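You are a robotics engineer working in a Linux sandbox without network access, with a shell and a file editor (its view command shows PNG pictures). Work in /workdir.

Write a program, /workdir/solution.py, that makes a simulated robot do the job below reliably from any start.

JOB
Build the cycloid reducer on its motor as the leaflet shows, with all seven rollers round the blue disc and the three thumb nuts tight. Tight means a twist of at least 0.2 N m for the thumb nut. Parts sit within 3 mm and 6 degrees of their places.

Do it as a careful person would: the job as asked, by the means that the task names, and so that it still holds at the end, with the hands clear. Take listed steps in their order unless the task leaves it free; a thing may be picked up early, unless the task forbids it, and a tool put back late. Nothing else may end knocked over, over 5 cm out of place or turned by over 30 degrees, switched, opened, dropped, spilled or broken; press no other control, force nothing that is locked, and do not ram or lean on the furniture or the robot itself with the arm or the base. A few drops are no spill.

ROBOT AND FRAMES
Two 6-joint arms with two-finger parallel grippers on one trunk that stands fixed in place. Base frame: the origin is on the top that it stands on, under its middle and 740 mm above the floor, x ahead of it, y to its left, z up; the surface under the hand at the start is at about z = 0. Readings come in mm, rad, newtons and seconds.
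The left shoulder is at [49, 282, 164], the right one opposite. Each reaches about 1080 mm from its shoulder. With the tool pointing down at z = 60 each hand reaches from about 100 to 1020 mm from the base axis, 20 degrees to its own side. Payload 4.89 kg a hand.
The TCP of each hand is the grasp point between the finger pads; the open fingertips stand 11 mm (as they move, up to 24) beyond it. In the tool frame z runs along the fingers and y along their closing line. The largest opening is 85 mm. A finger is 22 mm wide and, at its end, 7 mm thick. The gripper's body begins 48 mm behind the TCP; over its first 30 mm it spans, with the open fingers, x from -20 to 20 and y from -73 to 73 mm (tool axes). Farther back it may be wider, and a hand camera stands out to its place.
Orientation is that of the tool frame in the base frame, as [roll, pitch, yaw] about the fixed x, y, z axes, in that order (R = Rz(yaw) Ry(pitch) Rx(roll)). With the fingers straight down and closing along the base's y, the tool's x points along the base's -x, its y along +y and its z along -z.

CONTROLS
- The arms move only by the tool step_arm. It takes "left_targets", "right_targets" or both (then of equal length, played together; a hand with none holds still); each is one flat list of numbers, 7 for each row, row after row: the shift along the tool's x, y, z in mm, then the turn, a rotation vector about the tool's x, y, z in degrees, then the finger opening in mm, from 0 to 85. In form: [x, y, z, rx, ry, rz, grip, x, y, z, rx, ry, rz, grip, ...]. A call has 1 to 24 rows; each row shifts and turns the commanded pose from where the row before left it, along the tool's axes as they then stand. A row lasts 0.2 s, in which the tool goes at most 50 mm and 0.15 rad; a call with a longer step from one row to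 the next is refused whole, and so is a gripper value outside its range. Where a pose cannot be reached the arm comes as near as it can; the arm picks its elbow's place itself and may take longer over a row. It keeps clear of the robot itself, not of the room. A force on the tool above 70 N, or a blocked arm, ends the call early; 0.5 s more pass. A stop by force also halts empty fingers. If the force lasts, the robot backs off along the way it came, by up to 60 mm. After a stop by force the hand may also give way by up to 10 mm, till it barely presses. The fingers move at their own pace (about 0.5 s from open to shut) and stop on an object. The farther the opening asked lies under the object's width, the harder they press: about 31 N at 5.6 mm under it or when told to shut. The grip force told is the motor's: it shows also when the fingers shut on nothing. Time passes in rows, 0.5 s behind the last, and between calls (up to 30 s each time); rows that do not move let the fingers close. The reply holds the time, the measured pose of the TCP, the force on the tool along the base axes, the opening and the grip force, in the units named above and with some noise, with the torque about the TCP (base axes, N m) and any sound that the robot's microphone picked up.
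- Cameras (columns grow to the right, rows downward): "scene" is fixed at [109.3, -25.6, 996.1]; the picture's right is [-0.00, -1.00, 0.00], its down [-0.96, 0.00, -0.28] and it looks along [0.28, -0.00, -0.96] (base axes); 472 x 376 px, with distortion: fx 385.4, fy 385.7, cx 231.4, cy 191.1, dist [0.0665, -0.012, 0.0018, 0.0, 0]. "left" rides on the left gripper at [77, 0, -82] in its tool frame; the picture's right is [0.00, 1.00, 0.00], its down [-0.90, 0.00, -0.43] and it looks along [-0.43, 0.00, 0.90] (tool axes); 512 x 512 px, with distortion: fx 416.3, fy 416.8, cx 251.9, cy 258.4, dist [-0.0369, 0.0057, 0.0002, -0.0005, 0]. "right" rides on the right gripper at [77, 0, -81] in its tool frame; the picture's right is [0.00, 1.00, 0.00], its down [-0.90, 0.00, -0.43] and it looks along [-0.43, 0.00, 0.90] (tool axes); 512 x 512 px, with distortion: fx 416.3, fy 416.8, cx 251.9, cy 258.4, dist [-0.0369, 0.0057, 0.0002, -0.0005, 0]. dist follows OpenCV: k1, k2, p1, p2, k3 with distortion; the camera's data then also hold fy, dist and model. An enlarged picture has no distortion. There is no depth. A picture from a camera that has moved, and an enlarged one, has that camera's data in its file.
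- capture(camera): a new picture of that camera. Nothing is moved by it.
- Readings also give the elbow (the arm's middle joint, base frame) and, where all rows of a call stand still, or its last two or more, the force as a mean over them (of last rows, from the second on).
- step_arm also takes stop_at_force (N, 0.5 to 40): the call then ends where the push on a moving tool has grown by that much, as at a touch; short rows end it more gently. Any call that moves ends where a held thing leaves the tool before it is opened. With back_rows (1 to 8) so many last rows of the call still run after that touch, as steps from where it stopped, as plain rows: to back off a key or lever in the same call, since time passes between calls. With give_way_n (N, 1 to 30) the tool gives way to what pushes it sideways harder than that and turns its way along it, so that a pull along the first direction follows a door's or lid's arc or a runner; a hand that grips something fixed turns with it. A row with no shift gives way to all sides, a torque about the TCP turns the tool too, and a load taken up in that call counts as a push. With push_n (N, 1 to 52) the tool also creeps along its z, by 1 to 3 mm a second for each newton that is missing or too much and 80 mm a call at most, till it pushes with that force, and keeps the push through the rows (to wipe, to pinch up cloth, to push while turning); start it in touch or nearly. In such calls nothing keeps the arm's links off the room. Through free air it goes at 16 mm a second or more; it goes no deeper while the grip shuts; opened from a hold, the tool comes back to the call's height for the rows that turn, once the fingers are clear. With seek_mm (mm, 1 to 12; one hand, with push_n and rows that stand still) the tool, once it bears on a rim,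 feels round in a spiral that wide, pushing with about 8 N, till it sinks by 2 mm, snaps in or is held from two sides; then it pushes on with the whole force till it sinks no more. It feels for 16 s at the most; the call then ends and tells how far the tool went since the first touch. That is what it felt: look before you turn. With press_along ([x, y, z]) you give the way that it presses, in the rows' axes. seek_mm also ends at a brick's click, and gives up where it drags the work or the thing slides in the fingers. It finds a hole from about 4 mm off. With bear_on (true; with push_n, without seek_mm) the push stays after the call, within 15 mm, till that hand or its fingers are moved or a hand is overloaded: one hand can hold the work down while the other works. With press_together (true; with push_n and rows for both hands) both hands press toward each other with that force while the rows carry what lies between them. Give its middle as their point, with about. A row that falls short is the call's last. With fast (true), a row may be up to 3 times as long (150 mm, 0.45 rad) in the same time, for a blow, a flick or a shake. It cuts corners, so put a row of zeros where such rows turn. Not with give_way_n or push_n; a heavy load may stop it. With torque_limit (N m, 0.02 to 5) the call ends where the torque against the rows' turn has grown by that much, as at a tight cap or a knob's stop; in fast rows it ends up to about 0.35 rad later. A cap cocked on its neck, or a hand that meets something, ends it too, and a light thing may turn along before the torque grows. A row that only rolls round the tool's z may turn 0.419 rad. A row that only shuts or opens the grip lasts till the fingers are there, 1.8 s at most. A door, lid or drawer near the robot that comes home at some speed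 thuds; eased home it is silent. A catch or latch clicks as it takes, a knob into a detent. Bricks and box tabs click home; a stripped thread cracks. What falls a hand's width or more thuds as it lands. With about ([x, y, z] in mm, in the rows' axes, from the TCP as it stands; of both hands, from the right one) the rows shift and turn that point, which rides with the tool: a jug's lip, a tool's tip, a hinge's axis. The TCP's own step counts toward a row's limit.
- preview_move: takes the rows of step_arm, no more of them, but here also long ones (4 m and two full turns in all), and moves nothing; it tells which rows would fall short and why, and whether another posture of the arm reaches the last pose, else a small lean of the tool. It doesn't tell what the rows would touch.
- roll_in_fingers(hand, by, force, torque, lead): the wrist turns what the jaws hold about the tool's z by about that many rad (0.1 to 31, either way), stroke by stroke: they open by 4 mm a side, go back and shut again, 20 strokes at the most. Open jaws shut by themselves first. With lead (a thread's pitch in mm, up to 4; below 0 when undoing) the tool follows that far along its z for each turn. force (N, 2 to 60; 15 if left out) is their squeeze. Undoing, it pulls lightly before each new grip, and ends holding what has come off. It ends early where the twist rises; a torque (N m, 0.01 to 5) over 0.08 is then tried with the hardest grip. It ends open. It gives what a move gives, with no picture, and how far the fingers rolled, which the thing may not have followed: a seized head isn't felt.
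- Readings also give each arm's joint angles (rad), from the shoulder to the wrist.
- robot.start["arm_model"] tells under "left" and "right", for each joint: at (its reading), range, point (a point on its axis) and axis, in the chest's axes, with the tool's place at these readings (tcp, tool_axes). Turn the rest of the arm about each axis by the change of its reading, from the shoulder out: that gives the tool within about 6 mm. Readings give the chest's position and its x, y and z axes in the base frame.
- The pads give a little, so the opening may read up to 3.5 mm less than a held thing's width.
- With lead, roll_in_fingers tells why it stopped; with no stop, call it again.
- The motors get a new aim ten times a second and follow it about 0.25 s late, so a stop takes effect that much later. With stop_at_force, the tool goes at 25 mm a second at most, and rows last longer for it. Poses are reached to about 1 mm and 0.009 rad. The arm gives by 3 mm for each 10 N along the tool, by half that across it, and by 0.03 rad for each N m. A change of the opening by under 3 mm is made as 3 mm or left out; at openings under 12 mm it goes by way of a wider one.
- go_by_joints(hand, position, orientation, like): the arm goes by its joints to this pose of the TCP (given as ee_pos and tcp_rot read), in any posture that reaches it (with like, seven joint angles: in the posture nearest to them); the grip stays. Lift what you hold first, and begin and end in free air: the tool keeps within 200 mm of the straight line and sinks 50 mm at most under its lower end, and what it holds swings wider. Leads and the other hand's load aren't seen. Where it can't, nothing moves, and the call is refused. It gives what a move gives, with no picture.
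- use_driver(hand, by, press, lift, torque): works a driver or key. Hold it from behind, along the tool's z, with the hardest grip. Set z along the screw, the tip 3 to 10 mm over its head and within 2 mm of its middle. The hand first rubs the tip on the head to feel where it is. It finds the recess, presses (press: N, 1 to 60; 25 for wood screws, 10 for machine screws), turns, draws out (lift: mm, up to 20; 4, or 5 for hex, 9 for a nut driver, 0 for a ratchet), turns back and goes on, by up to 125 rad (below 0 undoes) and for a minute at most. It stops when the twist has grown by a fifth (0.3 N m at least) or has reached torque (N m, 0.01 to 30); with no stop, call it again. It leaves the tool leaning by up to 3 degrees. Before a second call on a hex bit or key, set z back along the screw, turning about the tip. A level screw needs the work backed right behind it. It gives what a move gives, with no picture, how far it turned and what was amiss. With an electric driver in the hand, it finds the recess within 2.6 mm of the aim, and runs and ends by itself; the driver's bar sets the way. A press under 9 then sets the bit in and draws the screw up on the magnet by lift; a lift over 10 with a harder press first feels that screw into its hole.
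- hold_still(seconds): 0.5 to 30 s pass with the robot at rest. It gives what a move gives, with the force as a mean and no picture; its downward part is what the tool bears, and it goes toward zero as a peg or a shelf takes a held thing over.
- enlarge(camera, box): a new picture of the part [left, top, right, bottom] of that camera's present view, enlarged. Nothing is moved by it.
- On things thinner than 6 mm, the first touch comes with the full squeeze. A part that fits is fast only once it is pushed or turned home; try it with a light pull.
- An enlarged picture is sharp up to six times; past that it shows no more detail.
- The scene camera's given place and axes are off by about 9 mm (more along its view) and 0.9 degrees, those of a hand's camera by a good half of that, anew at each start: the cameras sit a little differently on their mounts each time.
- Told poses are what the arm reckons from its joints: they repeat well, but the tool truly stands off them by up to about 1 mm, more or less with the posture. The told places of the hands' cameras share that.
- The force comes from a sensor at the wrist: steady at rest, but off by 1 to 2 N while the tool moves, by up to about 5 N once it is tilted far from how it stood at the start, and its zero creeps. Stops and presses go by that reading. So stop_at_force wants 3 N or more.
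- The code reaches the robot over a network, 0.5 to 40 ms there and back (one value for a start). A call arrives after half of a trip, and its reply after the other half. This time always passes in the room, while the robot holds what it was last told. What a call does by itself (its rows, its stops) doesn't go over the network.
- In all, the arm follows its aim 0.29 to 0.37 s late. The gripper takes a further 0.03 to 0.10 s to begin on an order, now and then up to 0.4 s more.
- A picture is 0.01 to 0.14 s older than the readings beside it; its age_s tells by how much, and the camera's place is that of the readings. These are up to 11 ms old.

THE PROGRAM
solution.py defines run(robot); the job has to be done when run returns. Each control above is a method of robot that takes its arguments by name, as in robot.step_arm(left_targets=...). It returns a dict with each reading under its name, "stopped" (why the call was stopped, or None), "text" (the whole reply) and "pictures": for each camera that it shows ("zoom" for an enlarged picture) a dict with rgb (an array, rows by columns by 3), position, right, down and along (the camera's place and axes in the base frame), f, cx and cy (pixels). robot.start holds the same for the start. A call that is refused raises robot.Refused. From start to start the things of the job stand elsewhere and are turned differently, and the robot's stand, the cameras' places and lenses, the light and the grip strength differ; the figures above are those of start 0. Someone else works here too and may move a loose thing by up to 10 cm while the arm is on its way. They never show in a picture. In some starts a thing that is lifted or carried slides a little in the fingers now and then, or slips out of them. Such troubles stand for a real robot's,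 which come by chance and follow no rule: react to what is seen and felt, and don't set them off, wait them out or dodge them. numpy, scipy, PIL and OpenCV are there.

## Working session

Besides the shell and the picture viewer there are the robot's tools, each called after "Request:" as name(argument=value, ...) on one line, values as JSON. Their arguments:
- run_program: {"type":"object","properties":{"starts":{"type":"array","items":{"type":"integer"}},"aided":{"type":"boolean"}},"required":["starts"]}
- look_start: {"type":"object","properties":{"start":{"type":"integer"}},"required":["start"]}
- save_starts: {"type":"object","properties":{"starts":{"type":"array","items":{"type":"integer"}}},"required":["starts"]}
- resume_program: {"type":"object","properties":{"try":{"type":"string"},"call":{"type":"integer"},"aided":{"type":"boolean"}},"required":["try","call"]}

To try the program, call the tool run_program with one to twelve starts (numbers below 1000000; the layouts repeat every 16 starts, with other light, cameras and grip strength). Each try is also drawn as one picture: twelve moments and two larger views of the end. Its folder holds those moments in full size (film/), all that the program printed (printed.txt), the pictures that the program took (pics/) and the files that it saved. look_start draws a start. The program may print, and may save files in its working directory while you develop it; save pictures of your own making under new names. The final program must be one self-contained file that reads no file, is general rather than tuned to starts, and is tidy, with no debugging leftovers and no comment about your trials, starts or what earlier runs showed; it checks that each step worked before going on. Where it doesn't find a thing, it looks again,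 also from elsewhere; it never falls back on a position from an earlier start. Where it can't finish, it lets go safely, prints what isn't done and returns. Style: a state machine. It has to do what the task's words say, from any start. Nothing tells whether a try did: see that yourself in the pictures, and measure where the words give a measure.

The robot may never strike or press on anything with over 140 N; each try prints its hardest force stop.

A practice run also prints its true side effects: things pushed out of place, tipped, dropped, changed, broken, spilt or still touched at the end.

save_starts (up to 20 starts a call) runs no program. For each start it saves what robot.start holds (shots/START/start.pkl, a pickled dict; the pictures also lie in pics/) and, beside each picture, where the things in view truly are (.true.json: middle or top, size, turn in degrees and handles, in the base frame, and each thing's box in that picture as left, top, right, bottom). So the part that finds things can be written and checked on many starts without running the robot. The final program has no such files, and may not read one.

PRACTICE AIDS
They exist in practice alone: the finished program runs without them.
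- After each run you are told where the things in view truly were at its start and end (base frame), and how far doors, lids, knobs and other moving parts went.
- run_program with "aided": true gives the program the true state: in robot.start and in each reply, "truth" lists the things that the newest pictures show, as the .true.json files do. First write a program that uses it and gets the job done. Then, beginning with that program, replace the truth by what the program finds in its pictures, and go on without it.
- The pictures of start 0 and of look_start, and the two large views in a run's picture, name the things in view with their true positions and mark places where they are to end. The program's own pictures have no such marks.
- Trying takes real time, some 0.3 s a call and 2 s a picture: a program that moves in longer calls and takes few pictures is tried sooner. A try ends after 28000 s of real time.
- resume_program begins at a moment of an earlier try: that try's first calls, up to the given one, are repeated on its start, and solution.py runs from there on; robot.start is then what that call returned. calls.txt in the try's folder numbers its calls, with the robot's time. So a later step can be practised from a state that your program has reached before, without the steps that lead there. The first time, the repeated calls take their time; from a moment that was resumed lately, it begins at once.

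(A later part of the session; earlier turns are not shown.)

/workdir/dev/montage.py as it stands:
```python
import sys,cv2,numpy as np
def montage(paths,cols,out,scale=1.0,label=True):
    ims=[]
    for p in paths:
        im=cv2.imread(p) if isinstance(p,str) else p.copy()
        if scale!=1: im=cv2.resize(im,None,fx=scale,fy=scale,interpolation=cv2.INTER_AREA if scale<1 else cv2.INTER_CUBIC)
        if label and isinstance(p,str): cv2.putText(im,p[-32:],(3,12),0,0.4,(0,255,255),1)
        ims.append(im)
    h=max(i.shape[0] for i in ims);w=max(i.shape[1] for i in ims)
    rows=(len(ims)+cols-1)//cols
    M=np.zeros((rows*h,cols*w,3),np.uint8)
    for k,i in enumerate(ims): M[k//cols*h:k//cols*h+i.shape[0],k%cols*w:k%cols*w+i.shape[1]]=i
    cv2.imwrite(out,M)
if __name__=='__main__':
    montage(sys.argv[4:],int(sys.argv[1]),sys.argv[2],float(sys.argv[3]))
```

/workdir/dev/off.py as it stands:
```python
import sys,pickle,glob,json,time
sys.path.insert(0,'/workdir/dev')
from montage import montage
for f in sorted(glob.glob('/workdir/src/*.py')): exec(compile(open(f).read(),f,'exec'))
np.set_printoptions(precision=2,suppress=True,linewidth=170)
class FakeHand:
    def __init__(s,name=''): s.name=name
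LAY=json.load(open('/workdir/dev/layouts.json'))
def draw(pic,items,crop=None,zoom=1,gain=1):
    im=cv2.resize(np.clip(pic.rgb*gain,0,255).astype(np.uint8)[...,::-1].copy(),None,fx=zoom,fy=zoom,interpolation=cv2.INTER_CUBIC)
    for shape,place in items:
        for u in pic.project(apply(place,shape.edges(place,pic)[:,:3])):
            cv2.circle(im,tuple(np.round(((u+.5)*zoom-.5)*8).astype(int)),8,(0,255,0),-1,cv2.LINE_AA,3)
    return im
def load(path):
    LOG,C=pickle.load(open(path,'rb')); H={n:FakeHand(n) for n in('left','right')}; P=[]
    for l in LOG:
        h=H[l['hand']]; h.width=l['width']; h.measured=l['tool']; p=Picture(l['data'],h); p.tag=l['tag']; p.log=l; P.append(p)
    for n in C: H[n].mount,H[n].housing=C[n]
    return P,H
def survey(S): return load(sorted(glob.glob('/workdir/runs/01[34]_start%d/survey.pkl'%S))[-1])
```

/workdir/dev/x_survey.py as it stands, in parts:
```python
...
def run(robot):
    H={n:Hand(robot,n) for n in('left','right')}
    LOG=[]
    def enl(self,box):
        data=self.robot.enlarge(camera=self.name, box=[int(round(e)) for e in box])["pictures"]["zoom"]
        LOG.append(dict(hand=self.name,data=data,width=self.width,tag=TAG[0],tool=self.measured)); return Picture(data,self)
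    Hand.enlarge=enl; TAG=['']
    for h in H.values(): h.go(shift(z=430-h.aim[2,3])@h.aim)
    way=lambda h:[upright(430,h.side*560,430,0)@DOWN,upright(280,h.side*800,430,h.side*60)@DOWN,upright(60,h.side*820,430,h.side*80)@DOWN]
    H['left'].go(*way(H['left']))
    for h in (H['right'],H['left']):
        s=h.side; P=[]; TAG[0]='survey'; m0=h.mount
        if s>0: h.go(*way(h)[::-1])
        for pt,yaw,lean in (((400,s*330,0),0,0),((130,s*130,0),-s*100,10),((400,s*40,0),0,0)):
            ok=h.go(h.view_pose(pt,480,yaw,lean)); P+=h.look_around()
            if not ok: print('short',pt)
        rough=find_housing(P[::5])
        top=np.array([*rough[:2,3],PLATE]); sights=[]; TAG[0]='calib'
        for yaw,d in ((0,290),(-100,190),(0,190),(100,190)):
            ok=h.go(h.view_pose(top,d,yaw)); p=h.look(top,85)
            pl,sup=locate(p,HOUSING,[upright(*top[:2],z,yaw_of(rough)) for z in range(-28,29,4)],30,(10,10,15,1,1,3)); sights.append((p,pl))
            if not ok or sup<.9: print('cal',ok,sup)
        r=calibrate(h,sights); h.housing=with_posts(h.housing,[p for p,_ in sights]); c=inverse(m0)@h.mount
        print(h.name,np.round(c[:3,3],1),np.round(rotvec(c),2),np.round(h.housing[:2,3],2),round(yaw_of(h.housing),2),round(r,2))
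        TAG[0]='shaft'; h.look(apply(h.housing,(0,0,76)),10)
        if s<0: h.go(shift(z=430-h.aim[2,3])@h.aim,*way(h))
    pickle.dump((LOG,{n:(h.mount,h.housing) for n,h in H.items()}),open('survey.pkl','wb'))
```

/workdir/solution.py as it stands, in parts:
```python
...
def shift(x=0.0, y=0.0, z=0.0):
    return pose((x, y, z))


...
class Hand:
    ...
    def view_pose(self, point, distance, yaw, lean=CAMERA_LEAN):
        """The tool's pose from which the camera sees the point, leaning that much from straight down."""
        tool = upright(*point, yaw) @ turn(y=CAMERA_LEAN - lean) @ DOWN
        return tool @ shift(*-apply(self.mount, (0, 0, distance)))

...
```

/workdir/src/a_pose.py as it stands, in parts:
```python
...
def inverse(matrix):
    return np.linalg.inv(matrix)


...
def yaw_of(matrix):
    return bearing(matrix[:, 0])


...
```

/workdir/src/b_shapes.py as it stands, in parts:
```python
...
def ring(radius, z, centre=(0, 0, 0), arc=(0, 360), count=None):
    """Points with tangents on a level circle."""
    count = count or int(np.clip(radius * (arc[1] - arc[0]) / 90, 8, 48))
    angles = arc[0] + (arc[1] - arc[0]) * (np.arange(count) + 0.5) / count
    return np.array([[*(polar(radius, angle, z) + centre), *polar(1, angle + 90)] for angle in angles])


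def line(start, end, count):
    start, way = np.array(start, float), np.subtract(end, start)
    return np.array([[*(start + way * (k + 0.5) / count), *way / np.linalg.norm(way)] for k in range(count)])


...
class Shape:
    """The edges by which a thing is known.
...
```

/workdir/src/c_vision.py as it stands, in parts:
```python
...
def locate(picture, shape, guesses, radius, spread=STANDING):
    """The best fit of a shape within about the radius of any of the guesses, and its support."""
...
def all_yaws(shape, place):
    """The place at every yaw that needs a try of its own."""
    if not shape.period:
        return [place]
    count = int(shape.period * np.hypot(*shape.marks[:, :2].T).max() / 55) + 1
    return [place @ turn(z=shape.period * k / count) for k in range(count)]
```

Request:
run_program(starts=[0,1,2,3,4,5,6,7])

```text
start 0: the program ran to its end; ended at 69 s after 60 calls; force stops 0; side effects: none; picture: runs/013_start0/film.png
truly, at the start (base frame, mm): reducer housing middle [301.0, -78.0, 46.0], turned 9.0 degrees; eccentric cam middle [92.0, -222.0, 6.0], turned -167.0 degrees; cam bearing middle [555.0, -180.0, 6.0], turned 137.0 degrees; lobed disc middle [403.0, -321.0, 5.0], turned 45.0 degrees; steel roller middle [143.0, 79.0, 15.0], turned 6.0 degrees; steel roller middle [438.0, 120.0, 15.0], turned 156.0 degrees; steel roller middle [220.0, 309.0, 15.0], turned 96.0 degrees; steel roller middle [262.0, 292.0, 15.0], turned 43.0 degrees; steel roller middle [400.0, 89.0, 15.0], turned 2.0 degrees; steel roller middle [434.0, 86.0, 15.0], turned 95.0 degrees; steel roller middle [385.0, 49.0, 15.0], turned -180.0 degrees; output flange middle [116.0, -118.0, 20.0], turned -6.0 degrees; reducer cover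 middle [392.0, 250.0, 8.0], turned 92.0 degrees; output bearing middle [297.0, -319.0, 6.0], turned 86.0 degrees; thumb nut middle [186.0, -129.0, 7.0], turned -178.0 degrees; thumb nut middle [351.0, -188.0, 7.0], turned -45.0 degrees
truly, at the end (base frame, mm): reducer housing middle [301.0, -78.0, 46.0], turned 9.0 degrees; eccentric cam middle [92.0, -222.0, 6.0], turned -167.0 degrees; cam bearing middle [555.0, -180.0, 6.0], turned 137.0 degrees; lobed disc middle [403.0, -321.0, 5.0], turned 45.0 degrees; steel roller middle [143.0, 79.0, 15.0], turned 6.0 degrees; steel roller middle [438.0, 120.0, 15.0], turned 156.0 degrees; steel roller middle [220.0, 309.0, 15.0], turned 96.0 degrees; steel roller middle [262.0, 292.0, 15.0], turned 43.0 degrees; steel roller middle [400.0, 89.0, 15.0], turned 2.0 degrees; steel roller middle [434.0, 86.0, 15.0], turned 95.0 degrees; steel roller middle [385.0, 49.0, 15.0], turned -180.0 degrees; output flange middle [116.0, -118.0, 20.0], turned -6.0 degrees; reducer cover middle [392.0, 250.0, 8.0], turned 92.0 degrees; output bearing middle [297.0, -319.0, 6.0], turned 86.0 degrees; thumb nut middle [186.0, -129.0, 7.0], turned -178.0 degrees; thumb nut middle [351.0, -188.0, 7.0], turned -45.0 degrees
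right [ 0.2 -2.6 -6.1] [-0.14  0.35 -0.59] [301.4  -83.26] 9.72 0.42
left [ 0.9 -2.4  9. ] [-0.57  0.06 -0.22] [301.6  -82.98] 9.47 0.62

start 1: the program ran to its end; ended at 70 s after 61 calls; force stops 0; side effects: none; picture: runs/013_start1/film.png
truly, at the start (base frame, mm): reducer housing middle [277.0, -114.0, 46.0], turned 165.0 degrees; eccentric cam middle [151.0, -212.0, 6.0], turned -63.0 degrees; cam bearing middle [299.0, -241.0, 6.0], turned -128.0 degrees; lobed disc middle [325.0, -398.0, 5.0], turned 108.0 degrees; steel roller middle [462.0, -65.0, 15.0], turned 141.0 degrees; steel roller middle [312.0, 106.0, 15.0], turned 127.0 degrees; steel roller middle [457.0, 24.0, 15.0], turned 141.0 degrees; steel roller middle [260.0, 262.0, 15.0], turned 161.0 degrees; steel roller middle [165.0, 154.0, 15.0], turned 60.0 degrees; steel roller middle [407.0, -100.0, 15.0], turned -136.0 degrees; steel roller middle [382.0, -16.0, 15.0], turned -156.0 degrees; output flange middle [26.0, -147.0, 20.0], turned 70.0 degrees; reducer cover middle [410.0, 157.0, 8.0], turned 104.0 degrees; output bearing middle [418.0, -282.0, 6.0], turned -74.0 degrees; thumb nut middle [433.0, -171.0, 7.0], turned 6.0 degrees; thumb nut middle [342.0, -311.0, 7.0], turned -177.0 degrees
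truly, at the end (base frame, mm): reducer housing middle [277.0, -114.0, 46.0], turned 165.0 degrees; eccentric cam middle [151.0, -212.0, 6.0], turned -63.0 degrees; cam bearing middle [299.0, -241.0, 6.0], turned -128.0 degrees; lobed disc middle [325.0, -398.0, 5.0], turned 108.0 degrees; steel roller middle [462.0, -65.0, 15.0], turned 141.0 degrees; steel roller middle [312.0, 106.0, 15.0], turned 127.0 degrees; steel roller middle [457.0, 24.0, 15.0], turned 141.0 degrees; steel roller middle [260.0, 262.0, 15.0], turned 161.0 degrees; steel roller middle [165.0, 154.0, 15.0], turned 60.0 degrees; output flange middle [26.0, -147.0, 20.0], turned 70.0 degrees; reducer cover middle [410.0, 157.0, 8.0], turned 104.0 degrees; output bearing middle [418.0, -282.0, 6.0], turned -74.0 degrees; thumb nut middle [342.0, -311.0, 7.0], turned -177.0 degrees; roller holder middle [233.0, 100.0, 7.0], turned -90.0 degrees; reducer leaflet middle [605.0, -108.0, 133.0], turned -91.0 degrees
right [ 1.1  0.9 -4. ] [-0.07 -0.08  0.46] [ 278.38 -108.05] 164.24 0.52
left [ 5.8 -1.4 -2.5] [ 0.38 -0.29  0.46] [ 277.66 -108.79] 164.4 0.33

start 2: the program ran to its end; ended at 69 s after 60 calls; force stops 0; side effects: none; picture: runs/013_start2/film.png
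truly, at the start (base frame, mm): reducer housing middle [249.0, 76.0, 46.0], turned -124.0 degrees; eccentric cam middle [309.0, -110.0, 6.0], turned -35.0 degrees; steel roller middle [2.0, 102.0, 15.0], turned 9.0 degrees; steel roller middle [129.0, -15.0, 15.0], turned -81.0 degrees; steel roller middle [311.0, 198.0, 15.0], turned 56.0 degrees; steel roller middle [172.0, -83.0, 15.0], turned 115.0 degrees; steel roller middle [107.0, 158.0, 15.0], turned 9.0 degrees; steel roller middle [120.0, 240.0, 15.0], turned -13.0 degrees; steel roller middle [251.0, 237.0, 15.0], turned -63.0 degrees; output flange middle [94.0, -136.0, 20.0], turned -120.0 degrees; reducer cover middle [319.0, 400.0, 8.0], turned -141.0 degrees; output bearing middle [411.0, -49.0, 6.0], turned 99.0 degrees; thumb nut middle [118.0, 31.0, 7.0], turned -159.0 degrees; thumb nut middle [409.0, 122.0, 7.0], turned -139.0 degrees; thumb nut middle [256.0, -67.0, 7.0], turned 150.0 degrees; reducer leaflet middle [563.0, 104.0, 133.0], turned -88.0 degrees
truly, at the end (base frame, mm): reducer housing middle [249.0, 76.0, 46.0], turned -124.0 degrees; eccentric cam middle [309.0, -110.0, 6.0], turned -35.0 degrees; cam bearing middle [100.0, -288.0, 6.0], turned -43.0 degrees; lobed disc middle [340.0, -268.0, 5.0], turned 68.0 degrees; steel roller middle [2.0, 102.0, 15.0], turned 9.0 degrees; steel roller middle [129.0, -15.0, 15.0], turned -81.0 degrees; steel roller middle [172.0, -83.0, 15.0], turned 115.0 degrees; steel roller middle [107.0, 158.0, 15.0], turned 9.0 degrees; steel roller middle [120.0, 240.0, 15.0], turned -13.0 degrees; steel roller middle [251.0, 237.0, 15.0], turned -63.0 degrees; output flange middle [94.0, -136.0, 20.0], turned -120.0 degrees; reducer cover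 middle [319.0, 400.0, 8.0], turned -141.0 degrees; output bearing middle [411.0, -49.0, 6.0], turned 99.0 degrees; thumb nut middle [118.0, 31.0, 7.0], turned -159.0 degrees; thumb nut middle [256.0, -67.0, 7.0], turned 150.0 degrees; roller holder middle [183.0, 250.0, 7.0], turned -90.0 degrees
right [-5.1 -0.8 -2.5] [-0.2  -0.25 -0.19] [244.03  78.96] -123.42 0.29
left [-2.5 -1.2  1.2] [0.17 0.3  0.54] [244.26  79.24] -123.83 0.36

start 3: the program ran to its end; ended at 68 s after 60 calls; force stops 0; side effects: none; picture: runs/013_start3/film.png
truly, at the start (base frame, mm): reducer housing middle [289.0, -3.0, 46.0], turned -100.0 degrees; eccentric cam middle [340.0, -290.0, 6.0], turned 140.0 degrees; cam bearing middle [105.0, -37.0, 6.0], turned 145.0 degrees; lobed disc middle [179.0, -143.0, 5.0], turned -168.0 degrees; steel roller middle [298.0, 157.0, 15.0], turned -17.0 degrees; steel roller middle [414.0, 179.0, 15.0], turned 53.0 degrees; steel roller middle [471.0, 61.0, 15.0], turned -49.0 degrees; steel roller middle [347.0, 324.0, 15.0], turned -74.0 degrees; output flange middle [265.0, -167.0, 20.0], turned -3.0 degrees; reducer cover middle [43.0, 167.0, 8.0], turned 90.0 degrees; output bearing middle [256.0, -378.0, 6.0], turned 14.0 degrees; thumb nut middle [335.0, -109.0, 7.0], turned -110.0 degrees; thumb nut middle [341.0, 128.0, 7.0], turned 93.0 degrees; thumb nut middle [433.0, 127.0, 7.0], turned -143.0 degrees; reducer leaflet middle [618.0, 38.0, 133.0], turned -92.0 degrees; relay middle [330.0, 503.0, 24.0], turned 0.0 degrees
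truly, at the end (base frame, mm): reducer housing middle [289.0, -3.0, 46.0], turned -100.0 degrees; eccentric cam middle [340.0, -290.0, 6.0], turned 140.0 degrees; cam bearing middle [105.0, -37.0, 6.0], turned 145.0 degrees; lobed disc middle [179.0, -143.0, 5.0], turned -168.0 degrees; steel roller middle [414.0, 179.0, 15.0], turned 53.0 degrees; steel roller middle [471.0, 61.0, 15.0], turned -49.0 degrees; output flange middle [265.0, -167.0, 20.0], turned -3.0 degrees; reducer cover middle [43.0, 167.0, 8.0], turned 90.0 degrees; output bearing middle [256.0, -378.0, 6.0], turned 14.0 degrees; thumb nut middle [335.0, -109.0, 7.0], turned -110.0 degrees; roller holder middle [233.0, 200.0, 7.0], turned -90.0 degrees; reducer leaflet middle [618.0, 38.0, 133.0], turned -92.0 degrees
right [ 3.6  1.8 -2.1] [ 0.41 -0.11 -0.32] [283.32  -2.01] -99.54 0.35
left [-3.4 -5.  -5. ] [ 0.17 -0.01  0.58] [283.43  -2.2 ] -100.12 0.37

start 4: the program ran to its end; ended at 68 s after 60 calls; force stops 0; side effects: none; picture: runs/013_start4/film.png
truly, at the start (base frame, mm): reducer housing middle [292.0, -9.0, 46.0], turned -88.0 degrees; cam bearing middle [293.0, -128.0, 6.0], turned -68.0 degrees; lobed disc middle [331.0, -348.0, 5.0], turned 21.0 degrees; steel roller middle [428.0, 98.0, 15.0], turned 121.0 degrees; steel roller middle [394.0, 94.0, 15.0], turned 121.0 degrees; output flange middle [428.0, -55.0, 20.0], turned 25.0 degrees; reducer cover middle [405.0, 286.0, 8.0], turned 23.0 degrees; output bearing middle [319.0, -259.0, 6.0], turned 169.0 degrees; thumb nut middle [191.0, -71.0, 7.0], turned -100.0 degrees; thumb nut middle [246.0, -113.0, 7.0], turned -167.0 degrees; thumb nut middle [178.0, -256.0, 7.0], turned -34.0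 degrees; reducer leaflet middle [612.0, -16.0, 133.0], turned -91.0 degrees; relay middle [330.0, 453.0, 24.0], turned 0.0 degrees; terminal block middle [273.0, 453.0, 20.0], turned -90.0 degrees; relay middle [330.0, 517.0, 24.0], turned -90.0 degrees; roller holder middle [233.0, 150.0, 7.0], turned -90.0 degrees
truly, at the end (base frame, mm): reducer housing middle [292.0, -9.0, 46.0], turned -88.0 degrees; cam bearing middle [293.0, -128.0, 6.0], turned -68.0 degrees; lobed disc middle [331.0, -348.0, 5.0], turned 21.0 degrees; steel roller middle [428.0, 98.0, 15.0], turned 121.0 degrees; steel roller middle [394.0, 94.0, 15.0], turned 121.0 degrees; output flange middle [428.0, -55.0, 20.0], turned 25.0 degrees; reducer cover middle [405.0, 286.0, 8.0], turned 23.0 degrees; output bearing middle [319.0, -259.0, 6.0], turned 169.0 degrees; thumb nut middle [191.0, -71.0, 7.0], turned -100.0 degrees; thumb nut middle [246.0, -113.0, 7.0], turned -167.0 degrees; thumb nut middle [178.0, -256.0, 7.0], turned -34.0 degrees; roller holder middle [233.0, 150.0, 7.0], turned -90.0 degrees; reducer leaflet middle [612.0, -16.0, 133.0], turned -91.0 degrees
cal True 0.6541358828544617
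right [ 0.8 -8.   3.3] [0.15 0.28 0.31] [287.09  -8.52] -88.19 0.53
left [-7.9  1.4 -2.4] [ 0.87 -0.39  0.21] [286.24  -9.38] -88.33 0.9

start 5: the program ran to its end; ended at 69 s after 61 calls; force stops 0; side effects: none; picture: runs/013_start5/film.png
truly, at the start (base frame, mm): reducer housing middle [287.0, -88.0, 46.0], turned -87.0 degrees; cam bearing middle [228.0, -436.0, 6.0], turned -73.0 degrees; lobed disc middle [33.0, -163.0, 5.0], turned -35.0 degrees; steel roller middle [454.0, 2.0, 15.0], turned -146.0 degrees; steel roller middle [440.0, 148.0, 15.0], turned 14.0 degrees; steel roller middle [444.0, -40.0, 15.0], turned 121.0 degrees; output flange middle [168.0, -146.0, 20.0], turned 89.0 degrees; reducer cover middle [348.0, 104.0, 8.0], turned 99.0 degrees; output bearing middle [380.0, -336.0, 6.0], turned 75.0 degrees; thumb nut middle [425.0, -168.0, 7.0], turned 120.0 degrees; thumb nut middle [403.0, -246.0, 7.0], turned 49.0 degrees; thumb nut middle [333.0, -216.0, 7.0], turned 175.0 degrees; reducer leaflet middle [605.0, -76.0, 133.0], turned -90.0 degrees; relay middle [330.0, 403.0, 24.0], turned 0.0 degrees
truly, at the end (base frame, mm): reducer housing middle [287.0, -88.0, 46.0], turned -87.0 degrees; cam bearing middle [228.0, -436.0, 6.0], turned -73.0 degrees; lobed disc middle [33.0, -163.0, 5.0], turned -35.0 degrees; steel roller middle [454.0, 2.0, 15.0], turned -146.0 degrees; steel roller middle [440.0, 148.0, 15.0], turned 14.0 degrees; steel roller middle [444.0, -40.0, 15.0], turned 121.0 degrees; output flange middle [168.0, -146.0, 20.0], turned 89.0 degrees; reducer cover middle [348.0, 104.0, 8.0], turned 99.0 degrees; output bearing middle [380.0, -336.0, 6.0], turned 75.0 degrees; thumb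 nut middle [403.0, -246.0, 7.0], turned 49.0 degrees; thumb nut middle [333.0, -216.0, 7.0], turned 175.0 degrees; roller holder middle [233.0, 100.0, 7.0], turned -90.0 degrees; reducer leaflet middle [605.0, -76.0, 133.0], turned -90.0 degrees
right [ 3.2  0.1 -2.2] [ 0.17  0.26 -0.38] [281.37 -88.37] -86.75 0.83
left [  0.9   3.1 -11.3] [ 0.04  0.09 -0.24] [281.76 -88.4 ] -87.47 0.64

start 6: the program ran to its end; ended at 69 s after 61 calls; force stops 0; side effects: none; picture: runs/013_start6/film.png
truly, at the start (base frame, mm): reducer housing middle [381.0, -35.0, 46.0], turned 115.0 degrees; eccentric cam middle [429.0, -301.0, 6.0], turned 89.0 degrees; cam bearing middle [225.0, -289.0, 6.0], turned 51.0 degrees; lobed disc middle [110.0, -49.0, 5.0], turned -143.0 degrees; steel roller middle [159.0, 130.0, 15.0], turned 82.0 degrees; steel roller middle [198.0, 42.0, 15.0], turned 68.0 degrees; steel roller middle [11.0, 114.0, 15.0], turned 125.0 degrees; steel roller middle [237.0, -114.0, 15.0], turned -82.0 degrees; steel roller middle [177.0, -46.0, 15.0], turned -41.0 degrees; steel roller middle [141.0, 88.0, 15.0], turned 150.0 degrees; steel roller middle [181.0, 297.0, 15.0], turned -147.0 degrees; output flange middle [289.0, -236.0, 20.0], turned 14.0 degrees; reducer cover middle [410.0, 194.0, 8.0], turned 121.0 degrees; output bearing middle [254.0, -29.0, 6.0], turned 10.0 degrees; thumb nut middle [105.0, 30.0, 7.0], turned 48.0 degrees; thumb nut middle [479.0, -336.0, 7.0], turned -13.0 degrees
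truly, at the end (base frame, mm): reducer housing middle [381.0, -35.0, 46.0], turned 115.0 degrees; eccentric cam middle [429.0, -301.0, 6.0], turned 89.0 degrees; cam bearing middle [225.0, -289.0, 6.0], turned 51.0 degrees; lobed disc middle [110.0, -49.0, 5.0], turned -143.0 degrees; steel roller middle [159.0, 130.0, 15.0], turned 82.0 degrees; steel roller middle [198.0, 42.0, 15.0], turned 68.0 degrees; steel roller middle [11.0, 114.0, 15.0], turned 125.0 degrees; steel roller middle [237.0, -114.0, 15.0], turned -82.0 degrees; steel roller middle [177.0, -46.0, 15.0], turned -41.0 degrees; steel roller middle [141.0, 88.0, 15.0], turned 150.0 degrees; steel roller middle [181.0, 297.0, 15.0], turned -147.0 degrees; output flange middle [289.0, -236.0, 20.0], turned 14.0 degrees; reducer cover middle [410.0, 194.0, 8.0], turned 121.0 degrees; output bearing middle [254.0, -29.0, 6.0], turned 10.0 degrees; thumb nut middle [105.0, 30.0, 7.0], turned 48.0 degrees; thumb nut middle [479.0, -336.0, 7.0], turned -13.0 degrees
right [-1.9  3.5 -4.7] [-0.07  0.1   0.19] [386.24 -32.24] 115.46 0.41
left [-0.1 -7.1 -7.3] [-0.17 -0.35  0.02] [385.87 -32.12] 115.16 0.43

start 7: the program ran to its end; ended at 69 s after 61 calls; force stops 0; side effects: none; picture: runs/013_start7/film.png
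truly, at the start (base frame, mm): reducer housing middle [301.0, -75.0, 46.0], turned -93.0 degrees; eccentric cam middle [185.0, -49.0, 6.0], turned 104.0 degrees; cam bearing middle [45.0, -186.0, 6.0], turned -17.0 degrees; lobed disc middle [150.0, -111.0, 5.0], turned -18.0 degrees; steel roller middle [368.0, 35.0, 15.0], turned 110.0 degrees; steel roller middle [155.0, 194.0, 15.0], turned 107.0 degrees; steel roller middle [454.0, 72.0, 15.0], turned -109.0 degrees; steel roller middle [191.0, 219.0, 15.0], turned 26.0 degrees; steel roller middle [417.0, 59.0, 15.0], turned -86.0 degrees; steel roller middle [153.0, -7.0, 15.0], turned -105.0 degrees; steel roller middle [328.0, 20.0, 15.0], turned -32.0 degrees; output flange middle [244.0, -397.0, 20.0], turned 107.0 degrees; reducer cover middle [378.0, 170.0, 8.0], turned 86.0 degrees; output bearing middle [351.0, -269.0, 6.0], turned 6.0 degrees; thumb nut middle [423.0, -57.0, 7.0], turned -109.0 degrees; thumb nut middle [186.0, -176.0, 7.0], turned -91.0 degrees
truly, at the end (base frame, mm): reducer housing middle [301.0, -75.0, 46.0], turned -93.0 degrees; eccentric cam middle [185.0, -49.0, 6.0], turned 104.0 degrees; cam bearing middle [45.0, -186.0, 6.0], turned -17.0 degrees; lobed disc middle [150.0, -111.0, 5.0], turned -18.0 degrees; steel roller middle [155.0, 194.0, 15.0], turned 107.0 degrees; steel roller middle [454.0, 72.0, 15.0], turned -109.0 degrees; steel roller middle [191.0, 219.0, 15.0], turned 26.0 degrees; steel roller middle [417.0, 59.0, 15.0], turned -86.0 degrees; steel roller middle [153.0, -7.0, 15.0], turned -105.0 degrees; output flange middle [244.0, -397.0, 20.0], turned 107.0 degrees; reducer cover middle [378.0, 170.0, 8.0], turned 86.0 degrees; output bearing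 middle [351.0, -269.0, 6.0], turned 6.0 degrees; thumb nut middle [186.0, -176.0, 7.0], turned -91.0 degrees; thumb nut middle [455.0, -106.0, 7.0], turned -99.0 degrees; roller holder middle [233.0, 100.0, 7.0], turned -90.0 degrees; reducer leaflet middle [602.0, -27.0, 133.0], turned -92.0 degrees
right [ 0.7 -6.7  6.6] [0.14 0.14 0.55] [295.81 -74.56] -93.44 0.54
left [ -0.4   2.1 -11.5] [ 0.14  0.21 -0.55] [295.84 -74.29] -93.02 0.28
```

```bash
cd /workdir && python3 - <<'EOF'
s=open('dev/x_survey.py').read()
s=s.replace("for yaw,d in ((0,290),(-100,190),(0,190),(100,190)):","for yaw,d,side in ((0,290,80),(0,290,-80),(-100,190,0),(0,190,0),(100,190,0)):")
s=s.replace("h.view_pose(top,d,yaw))","h.view_pose(top,d,yaw)@shift(y=side))")
open('dev/x_survey.py','w').write(s)
EOF
cat src/*.py dev/x_survey.py > solution.py
```

```text
(no output)
```

Request:
run_program(starts=[8,9,10,11,12,13,14,15])

```text
start 8: the program ran to its end; ended at 72 s after 64 calls; force stops 0; side effects: none; picture: runs/014_start8/film.png
truly, at the start (base frame, mm): reducer housing middle [296.0, 46.0, 46.0], turned -88.0 degrees; eccentric cam middle [33.0, -199.0, 6.0], turned 64.0 degrees; cam bearing middle [195.0, -269.0, 6.0], turned 70.0 degrees; lobed disc middle [359.0, -108.0, 5.0], turned -14.0 degrees; steel roller middle [194.0, 21.0, 15.0], turned -90.0 degrees; steel roller middle [269.0, 370.0, 15.0], turned -61.0 degrees; steel roller middle [118.0, -28.0, 15.0], turned 62.0 degrees; steel roller middle [408.0, 140.0, 15.0], turned 145.0 degrees; steel roller middle [357.0, 148.0, 15.0], turned 73.0 degrees; steel roller middle [167.0, -40.0, 15.0], turned -166.0 degrees; steel roller middle [100.0, 57.0, 15.0], turned -51.0 degrees; output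 flange middle [318.0, -196.0, 20.0], turned -138.0 degrees; reducer cover middle [466.0, 340.0, 8.0], turned -5.0 degrees; output bearing middle [160.0, -160.0, 6.0], turned 12.0 degrees; thumb nut middle [310.0, 285.0, 7.0], turned -179.0 degrees; thumb nut middle [426.0, -259.0, 7.0], turned 53.0 degrees
truly, at the end (base frame, mm): reducer housing middle [296.0, 46.0, 46.0], turned -88.0 degrees; eccentric cam middle [33.0, -199.0, 6.0], turned 64.0 degrees; cam bearing middle [195.0, -269.0, 6.0], turned 70.0 degrees; lobed disc middle [359.0, -108.0, 5.0], turned -14.0 degrees; steel roller middle [194.0, 21.0, 15.0], turned -90.0 degrees; steel roller middle [118.0, -28.0, 15.0], turned 62.0 degrees; steel roller middle [408.0, 140.0, 15.0], turned 145.0 degrees; steel roller middle [167.0, -40.0, 15.0], turned -166.0 degrees; steel roller middle [100.0, 57.0, 15.0], turned -51.0 degrees; output flange middle [318.0, -196.0, 20.0], turned -138.0 degrees; reducer cover middle [466.0, 340.0, 8.0], turned -5.0 degrees; output bearing middle [160.0, -160.0, 6.0], turned 12.0 degrees; thumb nut middle [310.0, 285.0, 7.0], turned -179.0 degrees; thumb nut middle [426.0, -259.0, 7.0], turned 53.0 degrees; roller holder middle [233.0, 200.0, 7.0], turned -90.0 degrees; reducer leaflet middle [583.0, -36.0, 133.0], turned -90.0 degrees
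right [ 0.4 -1.5 -4.6] [ 0.45  0.76 -0.26] [290.74  45.42] -88.4 0.39
left [0.4 0.9 1.4] [-0.32  0.54 -0.35] [290.95  45.44] -88.52 0.6

start 9: the program ran to its end; ended at 72 s after 65 calls; force stops 0; side effects: none; picture: runs/014_start9/film.png
truly, at the start (base frame, mm): reducer housing middle [281.0, -47.0, 46.0], turned -87.0 degrees; cam bearing middle [120.0, -239.0, 6.0], turned -5.0 degrees; lobed disc middle [467.0, -343.0, 5.0], turned -14.0 degrees; steel roller middle [436.0, 24.0, 15.0], turned 97.0 degrees; output flange middle [71.0, -141.0, 20.0], turned -95.0 degrees; reducer cover middle [390.0, 202.0, 8.0], turned -156.0 degrees; output bearing middle [368.0, -233.0, 6.0], turned -147.0 degrees; thumb nut middle [98.0, -62.0, 7.0], turned -77.0 degrees; reducer leaflet middle [598.0, 34.0, 133.0], turned -87.0 degrees; roller holder middle [233.0, 100.0, 7.0], turned -90.0 degrees; relay middle [330.0, 403.0, 24.0], turned 0.0 degrees
truly, at the end (base frame, mm): reducer housing middle [281.0, -47.0, 46.0], turned -87.0 degrees; cam bearing middle [120.0, -239.0, 6.0], turned -5.0 degrees; lobed disc middle [467.0, -343.0, 5.0], turned -14.0 degrees; steel roller middle [436.0, 24.0, 15.0], turned 97.0 degrees; output flange middle [71.0, -141.0, 20.0], turned -95.0 degrees; reducer cover middle [390.0, 202.0, 8.0], turned -156.0 degrees; output bearing middle [368.0, -233.0, 6.0], turned -147.0 degrees; thumb nut middle [84.0, -308.0, 7.0], turned -98.0 degrees; thumb nut middle [98.0, -62.0, 7.0], turned -77.0 degrees; roller holder middle [233.0, 100.0, 7.0], turned -90.0 degrees; reducer leaflet middle [598.0, 34.0, 133.0], turned -87.0 degrees
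right [-1.6 -2.3 -1.2] [-0.12 -0.59 -0.1 ] [275.78 -48.04] -86.91 0.24
left [5.  1.2 2.5] [ 0.15 -0.32  0.47] [276.2 -47.7] -86.94 0.4

start 10: the program ran to its end; ended at 71 s after 64 calls; force stops 0; side effects: none; picture: runs/014_start10/film.png
truly, at the start (base frame, mm): reducer housing middle [283.0, -23.0, 46.0], turned -93.0 degrees; eccentric cam middle [308.0, -238.0, 6.0], turned -57.0 degrees; cam bearing middle [462.0, -116.0, 6.0], turned -118.0 degrees; lobed disc middle [161.0, -207.0, 5.0], turned 108.0 degrees; steel roller middle [283.0, 316.0, 15.0], turned 145.0 degrees; steel roller middle [171.0, 188.0, 15.0], turned -60.0 degrees; steel roller middle [431.0, 41.0, 15.0], turned -61.0 degrees; steel roller middle [385.0, 291.0, 15.0], turned 174.0 degrees; steel roller middle [385.0, 34.0, 15.0], turned -159.0 degrees; steel roller middle [169.0, -117.0, 15.0], turned 107.0 degrees; output flange middle [406.0, -212.0, 20.0], turned 113.0 degrees; reducer cover middle [407.0, 160.0, 8.0], turned 3.0 degrees; output bearing middle [282.0, -141.0, 6.0], turned 63.0 degrees; thumb nut middle [349.0, -125.0, 7.0], turned 130.0 degrees; thumb nut middle [415.0, -16.0, 7.0], turned -44.0 degrees; reducer leaflet middle [597.0, 30.0, 133.0], turned -90.0 degrees
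truly, at the end (base frame, mm): reducer housing middle [283.0, -23.0, 46.0], turned -93.0 degrees; cam bearing middle [462.0, -116.0, 6.0], turned -118.0 degrees; steel roller middle [90.0, 261.0, 15.0], turned 135.0 degrees; steel roller middle [283.0, 316.0, 15.0], turned 145.0 degrees; steel roller middle [171.0, 188.0, 15.0], turned -60.0 degrees; output flange middle [406.0, -212.0, 20.0], turned 113.0 degrees; roller holder middle [233.0, 200.0, 7.0], turned -90.0 degrees; reducer leaflet middle [597.0, 30.0, 133.0], turned -90.0 degrees
right [-2.1  0.1 -1. ] [-0.48 -0.14 -0.5 ] [276.81 -23.06] -93.08 0.32
left [-2.6  0.5 -2. ] [-0.01 -0.21  0.1 ] [276.97 -24.42] -93.3 0.38

start 11: the program ran to its end; ended at 71 s after 64 calls; force stops 0; side effects: none; picture: runs/014_start11/film.png
truly, at the start (base frame, mm): reducer housing middle [324.0, -16.0, 46.0], turned 160.0 degrees; eccentric cam middle [211.0, -156.0, 6.0], turned 139.0 degrees; cam bearing middle [348.0, -341.0, 6.0], turned -138.0 degrees; lobed disc middle [137.0, -13.0, 5.0], turned -59.0 degrees; steel roller middle [475.0, 221.0, 15.0], turned 154.0 degrees; steel roller middle [431.0, -82.0, 15.0], turned 58.0 degrees; steel roller middle [86.0, -106.0, 15.0], turned -94.0 degrees; steel roller middle [293.0, 298.0, 15.0], turned -96.0 degrees; output flange middle [350.0, -239.0, 20.0], turned 51.0 degrees; reducer cover middle [358.0, 206.0, 8.0], turned 97.0 degrees; output bearing middle [269.0, -191.0, 6.0], turned -6.0 degrees; thumb nut middle [330.0, 104.0, 7.0], turned 114.0 degrees; thumb nut middle [422.0, -322.0, 7.0], turned 81.0 degrees; thumb nut middle [102.0, -221.0, 7.0], turned -58.0 degrees; reducer leaflet middle [615.0, -12.0, 133.0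], turned -87.0 degrees
truly, at the end (base frame, mm): reducer housing middle [324.0, -16.0, 46.0], turned 160.0 degrees; eccentric cam middle [211.0, -156.0, 6.0], turned 139.0 degrees; cam bearing middle [348.0, -341.0, 6.0], turned -138.0 degrees; lobed disc middle [137.0, -13.0, 5.0], turned -59.0 degrees; steel roller middle [475.0, 221.0, 15.0], turned 154.0 degrees; steel roller middle [86.0, -106.0, 15.0], turned -94.0 degrees; steel roller middle [293.0, 298.0, 15.0], turned -96.0 degrees; output flange middle [350.0, -239.0, 20.0], turned 51.0 degrees; reducer cover middle [358.0, 206.0, 8.0], turned 97.0 degrees; output bearing middle [269.0, -191.0, 6.0], turned -6.0 degrees; thumb nut middle [330.0, 104.0, 7.0], turned 114.0 degrees; thumb nut middle [422.0, -322.0, 7.0], turned 81.0 degrees; thumb nut middle [102.0, -221.0, 7.0], turned -58.0 degrees; roller holder middle [233.0, 150.0, 7.0], turned -90.0 degrees; reducer leaflet middle [615.0, -12.0, 133.0], turned -87.0 degrees
right [ -2.9   1.8 -12.4] [ 0.42 -0.31 -0.38] [325.52 -10.48] 160.49 0.54
left [-3.6  1.6  3.4] [ 0.82 -0.2   0.22] [325.86 -10.97] 160.34 0.41

start 12: the program ran to its end; ended at 73 s after 64 calls; force stops 0; side effects: none; picture: runs/014_start12/film.png
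truly, at the start (base frame, mm): reducer housing middle [352.0, -40.0, 46.0], turned -179.0 degrees; cam bearing middle [300.0, -385.0, 6.0], turned 168.0 degrees; lobed disc middle [191.0, -65.0, 5.0], turned -101.0 degrees; output flange middle [302.0, -199.0, 20.0], turned -76.0 degrees; reducer cover middle [333.0, 258.0, 8.0], turned 155.0 degrees; output bearing middle [440.0, -311.0, 6.0], turned 2.0 degrees; thumb nut middle [450.0, -451.0, 7.0], turned -144.0 degrees; thumb nut middle [294.0, -276.0, 7.0], turned -147.0 degrees; reducer leaflet middle [580.0, -61.0, 133.0], turned -89.0 degrees; relay middle [330.0, 403.0, 24.0], turned 0.0 degrees
truly, at the end (base frame, mm): reducer housing middle [352.0, -40.0, 46.0], turned -179.0 degrees; cam bearing middle [300.0, -385.0, 6.0], turned 168.0 degrees; lobed disc middle [191.0, -65.0, 5.0], turned -101.0 degrees; output flange middle [302.0, -199.0, 20.0], turned -76.0 degrees; reducer cover middle [333.0, 258.0, 8.0], turned 155.0 degrees; output bearing middle [440.0, -311.0, 6.0], turned 2.0 degrees; thumb nut middle [450.0, -451.0, 7.0], turned -144.0 degrees; thumb nut middle [294.0, -276.0, 7.0], turned -147.0 degrees; thumb nut middle [77.0, -305.0, 7.0], turned -82.0 degrees; roller holder middle [233.0, 100.0, 7.0], turned -90.0 degrees; reducer leaflet middle [580.0, -61.0, 133.0], turned -89.0 degrees
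right [ -5.3   2.4 -16.7] [-0.11 -0.87 -0.06] [351.88 -33.88] -178.65 0.3
left [-0.5 -0.7 -1.5] [-0.49 -0.17 -0.09] [351.18 -34.31] -178.69 0.59

start 13: the program ran to its end; ended at 72 s after 64 calls; force stops 0; side effects: none; picture: runs/014_start13/film.png
truly, at the start (base frame, mm): reducer housing middle [293.0, 80.0, 46.0], turned -90.0 degrees; eccentric cam middle [431.0, -95.0, 6.0], turned -166.0 degrees; cam bearing middle [465.0, 45.0, 6.0], turned -4.0 degrees; lobed disc middle [397.0, -33.0, 5.0], turned 173.0 degrees; steel roller middle [137.0, 249.0, 15.0], turned 44.0 degrees; steel roller middle [193.0, 126.0, 15.0], turned -176.0 degrees; steel roller middle [435.0, 200.0, 15.0], turned 165.0 degrees; steel roller middle [141.0, 193.0, 15.0], turned 113.0 degrees; steel roller middle [356.0, 218.0, 15.0], turned -141.0 degrees; steel roller middle [387.0, 156.0, 15.0], turned -1.0 degrees; steel roller middle [129.0, -3.0, 15.0], turned -147.0 degrees; output flange middle [129.0, -177.0, 20.0], turned 146.0 degrees; reducer cover middle [379.0, 348.0, 8.0], turned 97.0 degrees; output bearing middle [368.0, -198.0, 6.0], turned 178.0 degrees; thumb nut middle [317.0, -166.0, 7.0], turned 73.0 degrees; thumb nut middle [277.0, -45.0, 7.0], turned 125.0 degrees
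truly, at the end (base frame, mm): reducer housing middle [293.0, 80.0, 46.0], turned -90.0 degrees; eccentric cam middle [431.0, -95.0, 6.0], turned -166.0 degrees; cam bearing middle [465.0, 45.0, 6.0], turned -4.0 degrees; lobed disc middle [397.0, -33.0, 5.0], turned 173.0 degrees; steel roller middle [137.0, 249.0, 15.0], turned 44.0 degrees; steel roller middle [193.0, 126.0, 15.0], turned -176.0 degrees; steel roller middle [435.0, 200.0, 15.0], turned 165.0 degrees; steel roller middle [141.0, 193.0, 15.0], turned 113.0 degrees; steel roller middle [129.0, -3.0, 15.0], turned -147.0 degrees; output flange middle [129.0, -177.0, 20.0], turned 146.0 degrees; reducer cover middle [379.0, 348.0, 8.0], turned 97.0 degrees; output bearing middle [368.0, -198.0, 6.0], turned 178.0 degrees; thumb nut middle [317.0, -166.0, 7.0], turned 73.0 degrees; thumb nut middle [277.0, -45.0, 7.0], turned 125.0 degrees; thumb nut middle [162.0, 75.0, 7.0], turned -1.0 degrees; roller holder middle [233.0, 250.0, 7.0], turned -90.0 degrees
right [1.5 5.6 0.8] [ 0.06  0.01 -0.63] [288.39  80.13] -89.98 0.73
left [ 4.2  1.6 -1.9] [-0.14 -0.02  0.41] [288.01  79.94] -89.94 0.71

start 14: the program ran to its end; ended at 76 s after 64 calls; force stops 0; side effects: none; picture: runs/014_start14/film.png
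truly, at the start (base frame, mm): reducer housing middle [189.0, 61.0, 46.0], turned 13.0 degrees; cam bearing middle [138.0, -205.0, 6.0], turned 58.0 degrees; lobed disc middle [438.0, -119.0, 5.0], turned 146.0 degrees; output flange middle [398.0, -273.0, 20.0], turned -158.0 degrees; reducer cover middle [360.0, 285.0, 8.0], turned 0.0 degrees; output bearing middle [66.0, -73.0, 6.0], turned 67.0 degrees; thumb nut middle [318.0, -238.0, 7.0], turned -20.0 degrees; thumb nut middle [365.0, -72.0, 7.0], turned -165.0 degrees; thumb nut middle [337.0, 55.0, 7.0], turned -68.0 degrees; reducer leaflet middle [598.0, 64.0, 133.0], turned -89.0 degrees
truly, at the end (base frame, mm): reducer housing middle [189.0, 61.0, 46.0], turned 13.0 degrees; cam bearing middle [138.0, -205.0, 6.0], turned 58.0 degrees; lobed disc middle [438.0, -119.0, 5.0], turned 146.0 degrees; output flange middle [398.0, -273.0, 20.0], turned -158.0 degrees; output bearing middle [66.0, -73.0, 6.0], turned 67.0 degrees; thumb nut middle [318.0, -238.0, 7.0], turned -20.0 degrees; thumb nut middle [365.0, -72.0, 7.0], turned -165.0 degrees; roller holder middle [233.0, 250.0, 7.0], turned -90.0 degrees; reducer leaflet middle [598.0, 64.0, 133.0], turned -89.0 degrees
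right [ 1.5 -1.5  0.1] [-0.33  0.06 -0.22] [190.39  56.47] 12.98 0.6
left [ 4.4 -4.2  8.6] [-0.48 -0.12 -0.35] [190.75  55.71] 12.93 0.42

start 15: the program ran to its end; ended at 73 s after 65 calls; force stops 0; side effects: none; picture: runs/014_start15/film.png
truly, at the start (base frame, mm): reducer housing middle [312.0, -68.0, 46.0], turned -93.0 degrees; eccentric cam middle [401.0, 25.0, 6.0], turned 75.0 degrees; cam bearing middle [148.0, -97.0, 6.0], turned -47.0 degrees; lobed disc middle [311.0, -238.0, 5.0], turned -92.0 degrees; steel roller middle [110.0, -56.0, 15.0], turned 46.0 degrees; steel roller middle [96.0, 84.0, 15.0], turned -174.0 degrees; steel roller middle [410.0, -36.0, 15.0], turned 21.0 degrees; steel roller middle [212.0, -194.0, 15.0], turned 144.0 degrees; steel roller middle [377.0, -165.0, 15.0], turned -137.0 degrees; steel roller middle [214.0, -42.0, 15.0], turned -102.0 degrees; steel roller middle [79.0, -149.0, 15.0], turned -161.0 degrees; output flange middle [401.0, -374.0, 20.0], turned -58.0 degrees; reducer cover middle [398.0, 226.0, 8.0], turned -25.0 degrees; output bearing middle [390.0, -295.0, 6.0], turned 82.0 degrees; thumb nut middle [380.0, -470.0, 7.0], turned -64.0 degrees; thumb nut middle [452.0, -77.0, 7.0], turned -79.0 degrees
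truly, at the end (base frame, mm): reducer housing middle [312.0, -68.0, 46.0], turned -93.0 degrees; cam bearing middle [148.0, -97.0, 6.0], turned -47.0 degrees; lobed disc middle [311.0, -238.0, 5.0], turned -92.0 degrees; steel roller middle [110.0, -56.0, 15.0], turned 46.0 degrees; steel roller middle [96.0, 84.0, 15.0], turned -174.0 degrees; steel roller middle [212.0, -194.0, 15.0], turned 144.0 degrees; steel roller middle [377.0, -165.0, 15.0], turned -137.0 degrees; steel roller middle [214.0, -42.0, 15.0], turned -102.0 degrees; steel roller middle [79.0, -149.0, 15.0], turned -161.0 degrees; output flange middle [401.0, -374.0, 20.0], turned -58.0 degrees; reducer cover middle [398.0, 226.0, 8.0], turned -25.0 degrees; output bearing middle [390.0, -295.0, 6.0], turned 82.0 degrees; thumb nut middle [452.0, -77.0, 7.0], turned -79.0 degrees; thumb nut middle [444.0, -215.0, 7.0], turned 157.0 degrees; roller holder middle [233.0, 100.0, 7.0], turned -90.0 degrees; reducer leaflet middle [596.0, -64.0, 133.0], turned -91.0 degrees
right [-0.8  2.9 11.4] [ 0.47  0.21 -0.08] [306.06 -67.43] -92.92 0.49
left [-1.  -3.  -2.2] [-0.01  0.16  0.03] [306.46 -67.53] -92.83 0.71
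```

```bash
cd /workdir && cat > dev/t.py <<'EOF'
exec(open('dev/off.py').read())
SHAFT=Shape(76,marks=[ring(3,76,arc=(-125,125),count=24),line((-1.92,2.1,76),(-1.92,-2.1,76),10)],period=360)
ims=[]
for S in range(16):
    P,H=survey(S)
    for p in P:
        if p.tag=='shaft':
            h=p.hand.housing
            pl,s=locate(p,SHAFT,all_yaws(SHAFT,h),2,(1,1,.01,.01,.01,10)); r=inverse(h)@pl
            print(S,p.hand.name,r[:2,3],round(yaw_of(r),1),round(s,2),end=' | ')
            if p.hand.name=='left': ims.append(cv2.resize(draw(p,[(SHAFT,pl)]),(200,200)))
    print()
M=[]
for S in (0,2,8):
    P,H=survey(S); T=LAY[str(S)]
    L=[o for o in T if 'leaflet' in o['name']]; print(L)
    for p in (P[10],): M.append(p.rgb[...,::-1].astype(np.uint8))
montage(ims,8,'dev/m1.png'); montage(M,3,'dev/m2.png'); montage(['dev/m1.png','dev/m2.png'],1,'dev/m1.png',label=False)
EOF
python3 dev/t.py
```

```text
0 right [-0.1  0.2] -1.0 1.0 | 0 left [-0.03  0.15] -1.5 1.0 | 
1 right [ 0.12 -0.01] -0.5 1.0 | 1 left [ 0.08 -0.11] -0.9 1.0 | 
2 right [-0.04 -0.11] -0.8 1.0 | 2 left [ 0.03 -0.1 ] 0.2 1.0 | 
3 right [-0.08 -0.19] -0.0 1.0 | 3 left [ 0.01 -0.15] -1.2 1.0 | 
4 right [-0.1   0.02] -0.1 1.0 | 4 left [-0.2 -0.2] -0.0 1.0 | 
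5 right [-0.29  0.06] 0.8 1.0 | 5 left [-0.06 -0.08] -0.0 1.0 | 
6 right [-0.01  0.07] 0.8 1.0 | 6 left [0.02 0.12] 0.1 1.0 | 
7 right [-0.07 -0.07] -0.8 1.0 | 7 left [-0.2  -0.15] -0.1 1.0 | 
8 right [-0.37 -0.01] 1.0 1.0 | 8 left [-0.11  0.01] -1.2 1.0 | 
9 right [-0.19 -0.13] -0.9 1.0 | 9 left [ 0.01 -0.04] 0.8 1.0 | 
10 right [-0.02 -0.08] -0.0 1.0 | 10 left [-0.18 -0.09] -0.5 1.0 | 
11 right [0.03 0.01] 1.0 1.0 | 11 left [ 0.1  -0.03] 0.4 1.0 | 
12 right [ 0.06 -0.05] -0.7 1.0 | 12 left [0.05 0.22] 0.5 1.0 | 
13 right [-0.23 -0.27] -0.8 1.0 | 13 left [-0.12 -0.06] 0.0 1.0 | 
14 right [-0.14  0.09] 0.7 1.0 | 14 left [-0.18 -0.04] 0.8 1.0 | 
15 right [-0.19 -0.07] -0.0 1.0 | 15 left [-0.11 -0.05] 2.4 1.0 | 
[]
[{'name': 'reducer leaflet', 'centre': [563.0, 104.0, 133.0], 'size': [420.0, 193.0, 265.0], 'yaw': -88.0, 'tilt': 0, 'foot_top_z': [0.0, 265.0]}]
[]
```

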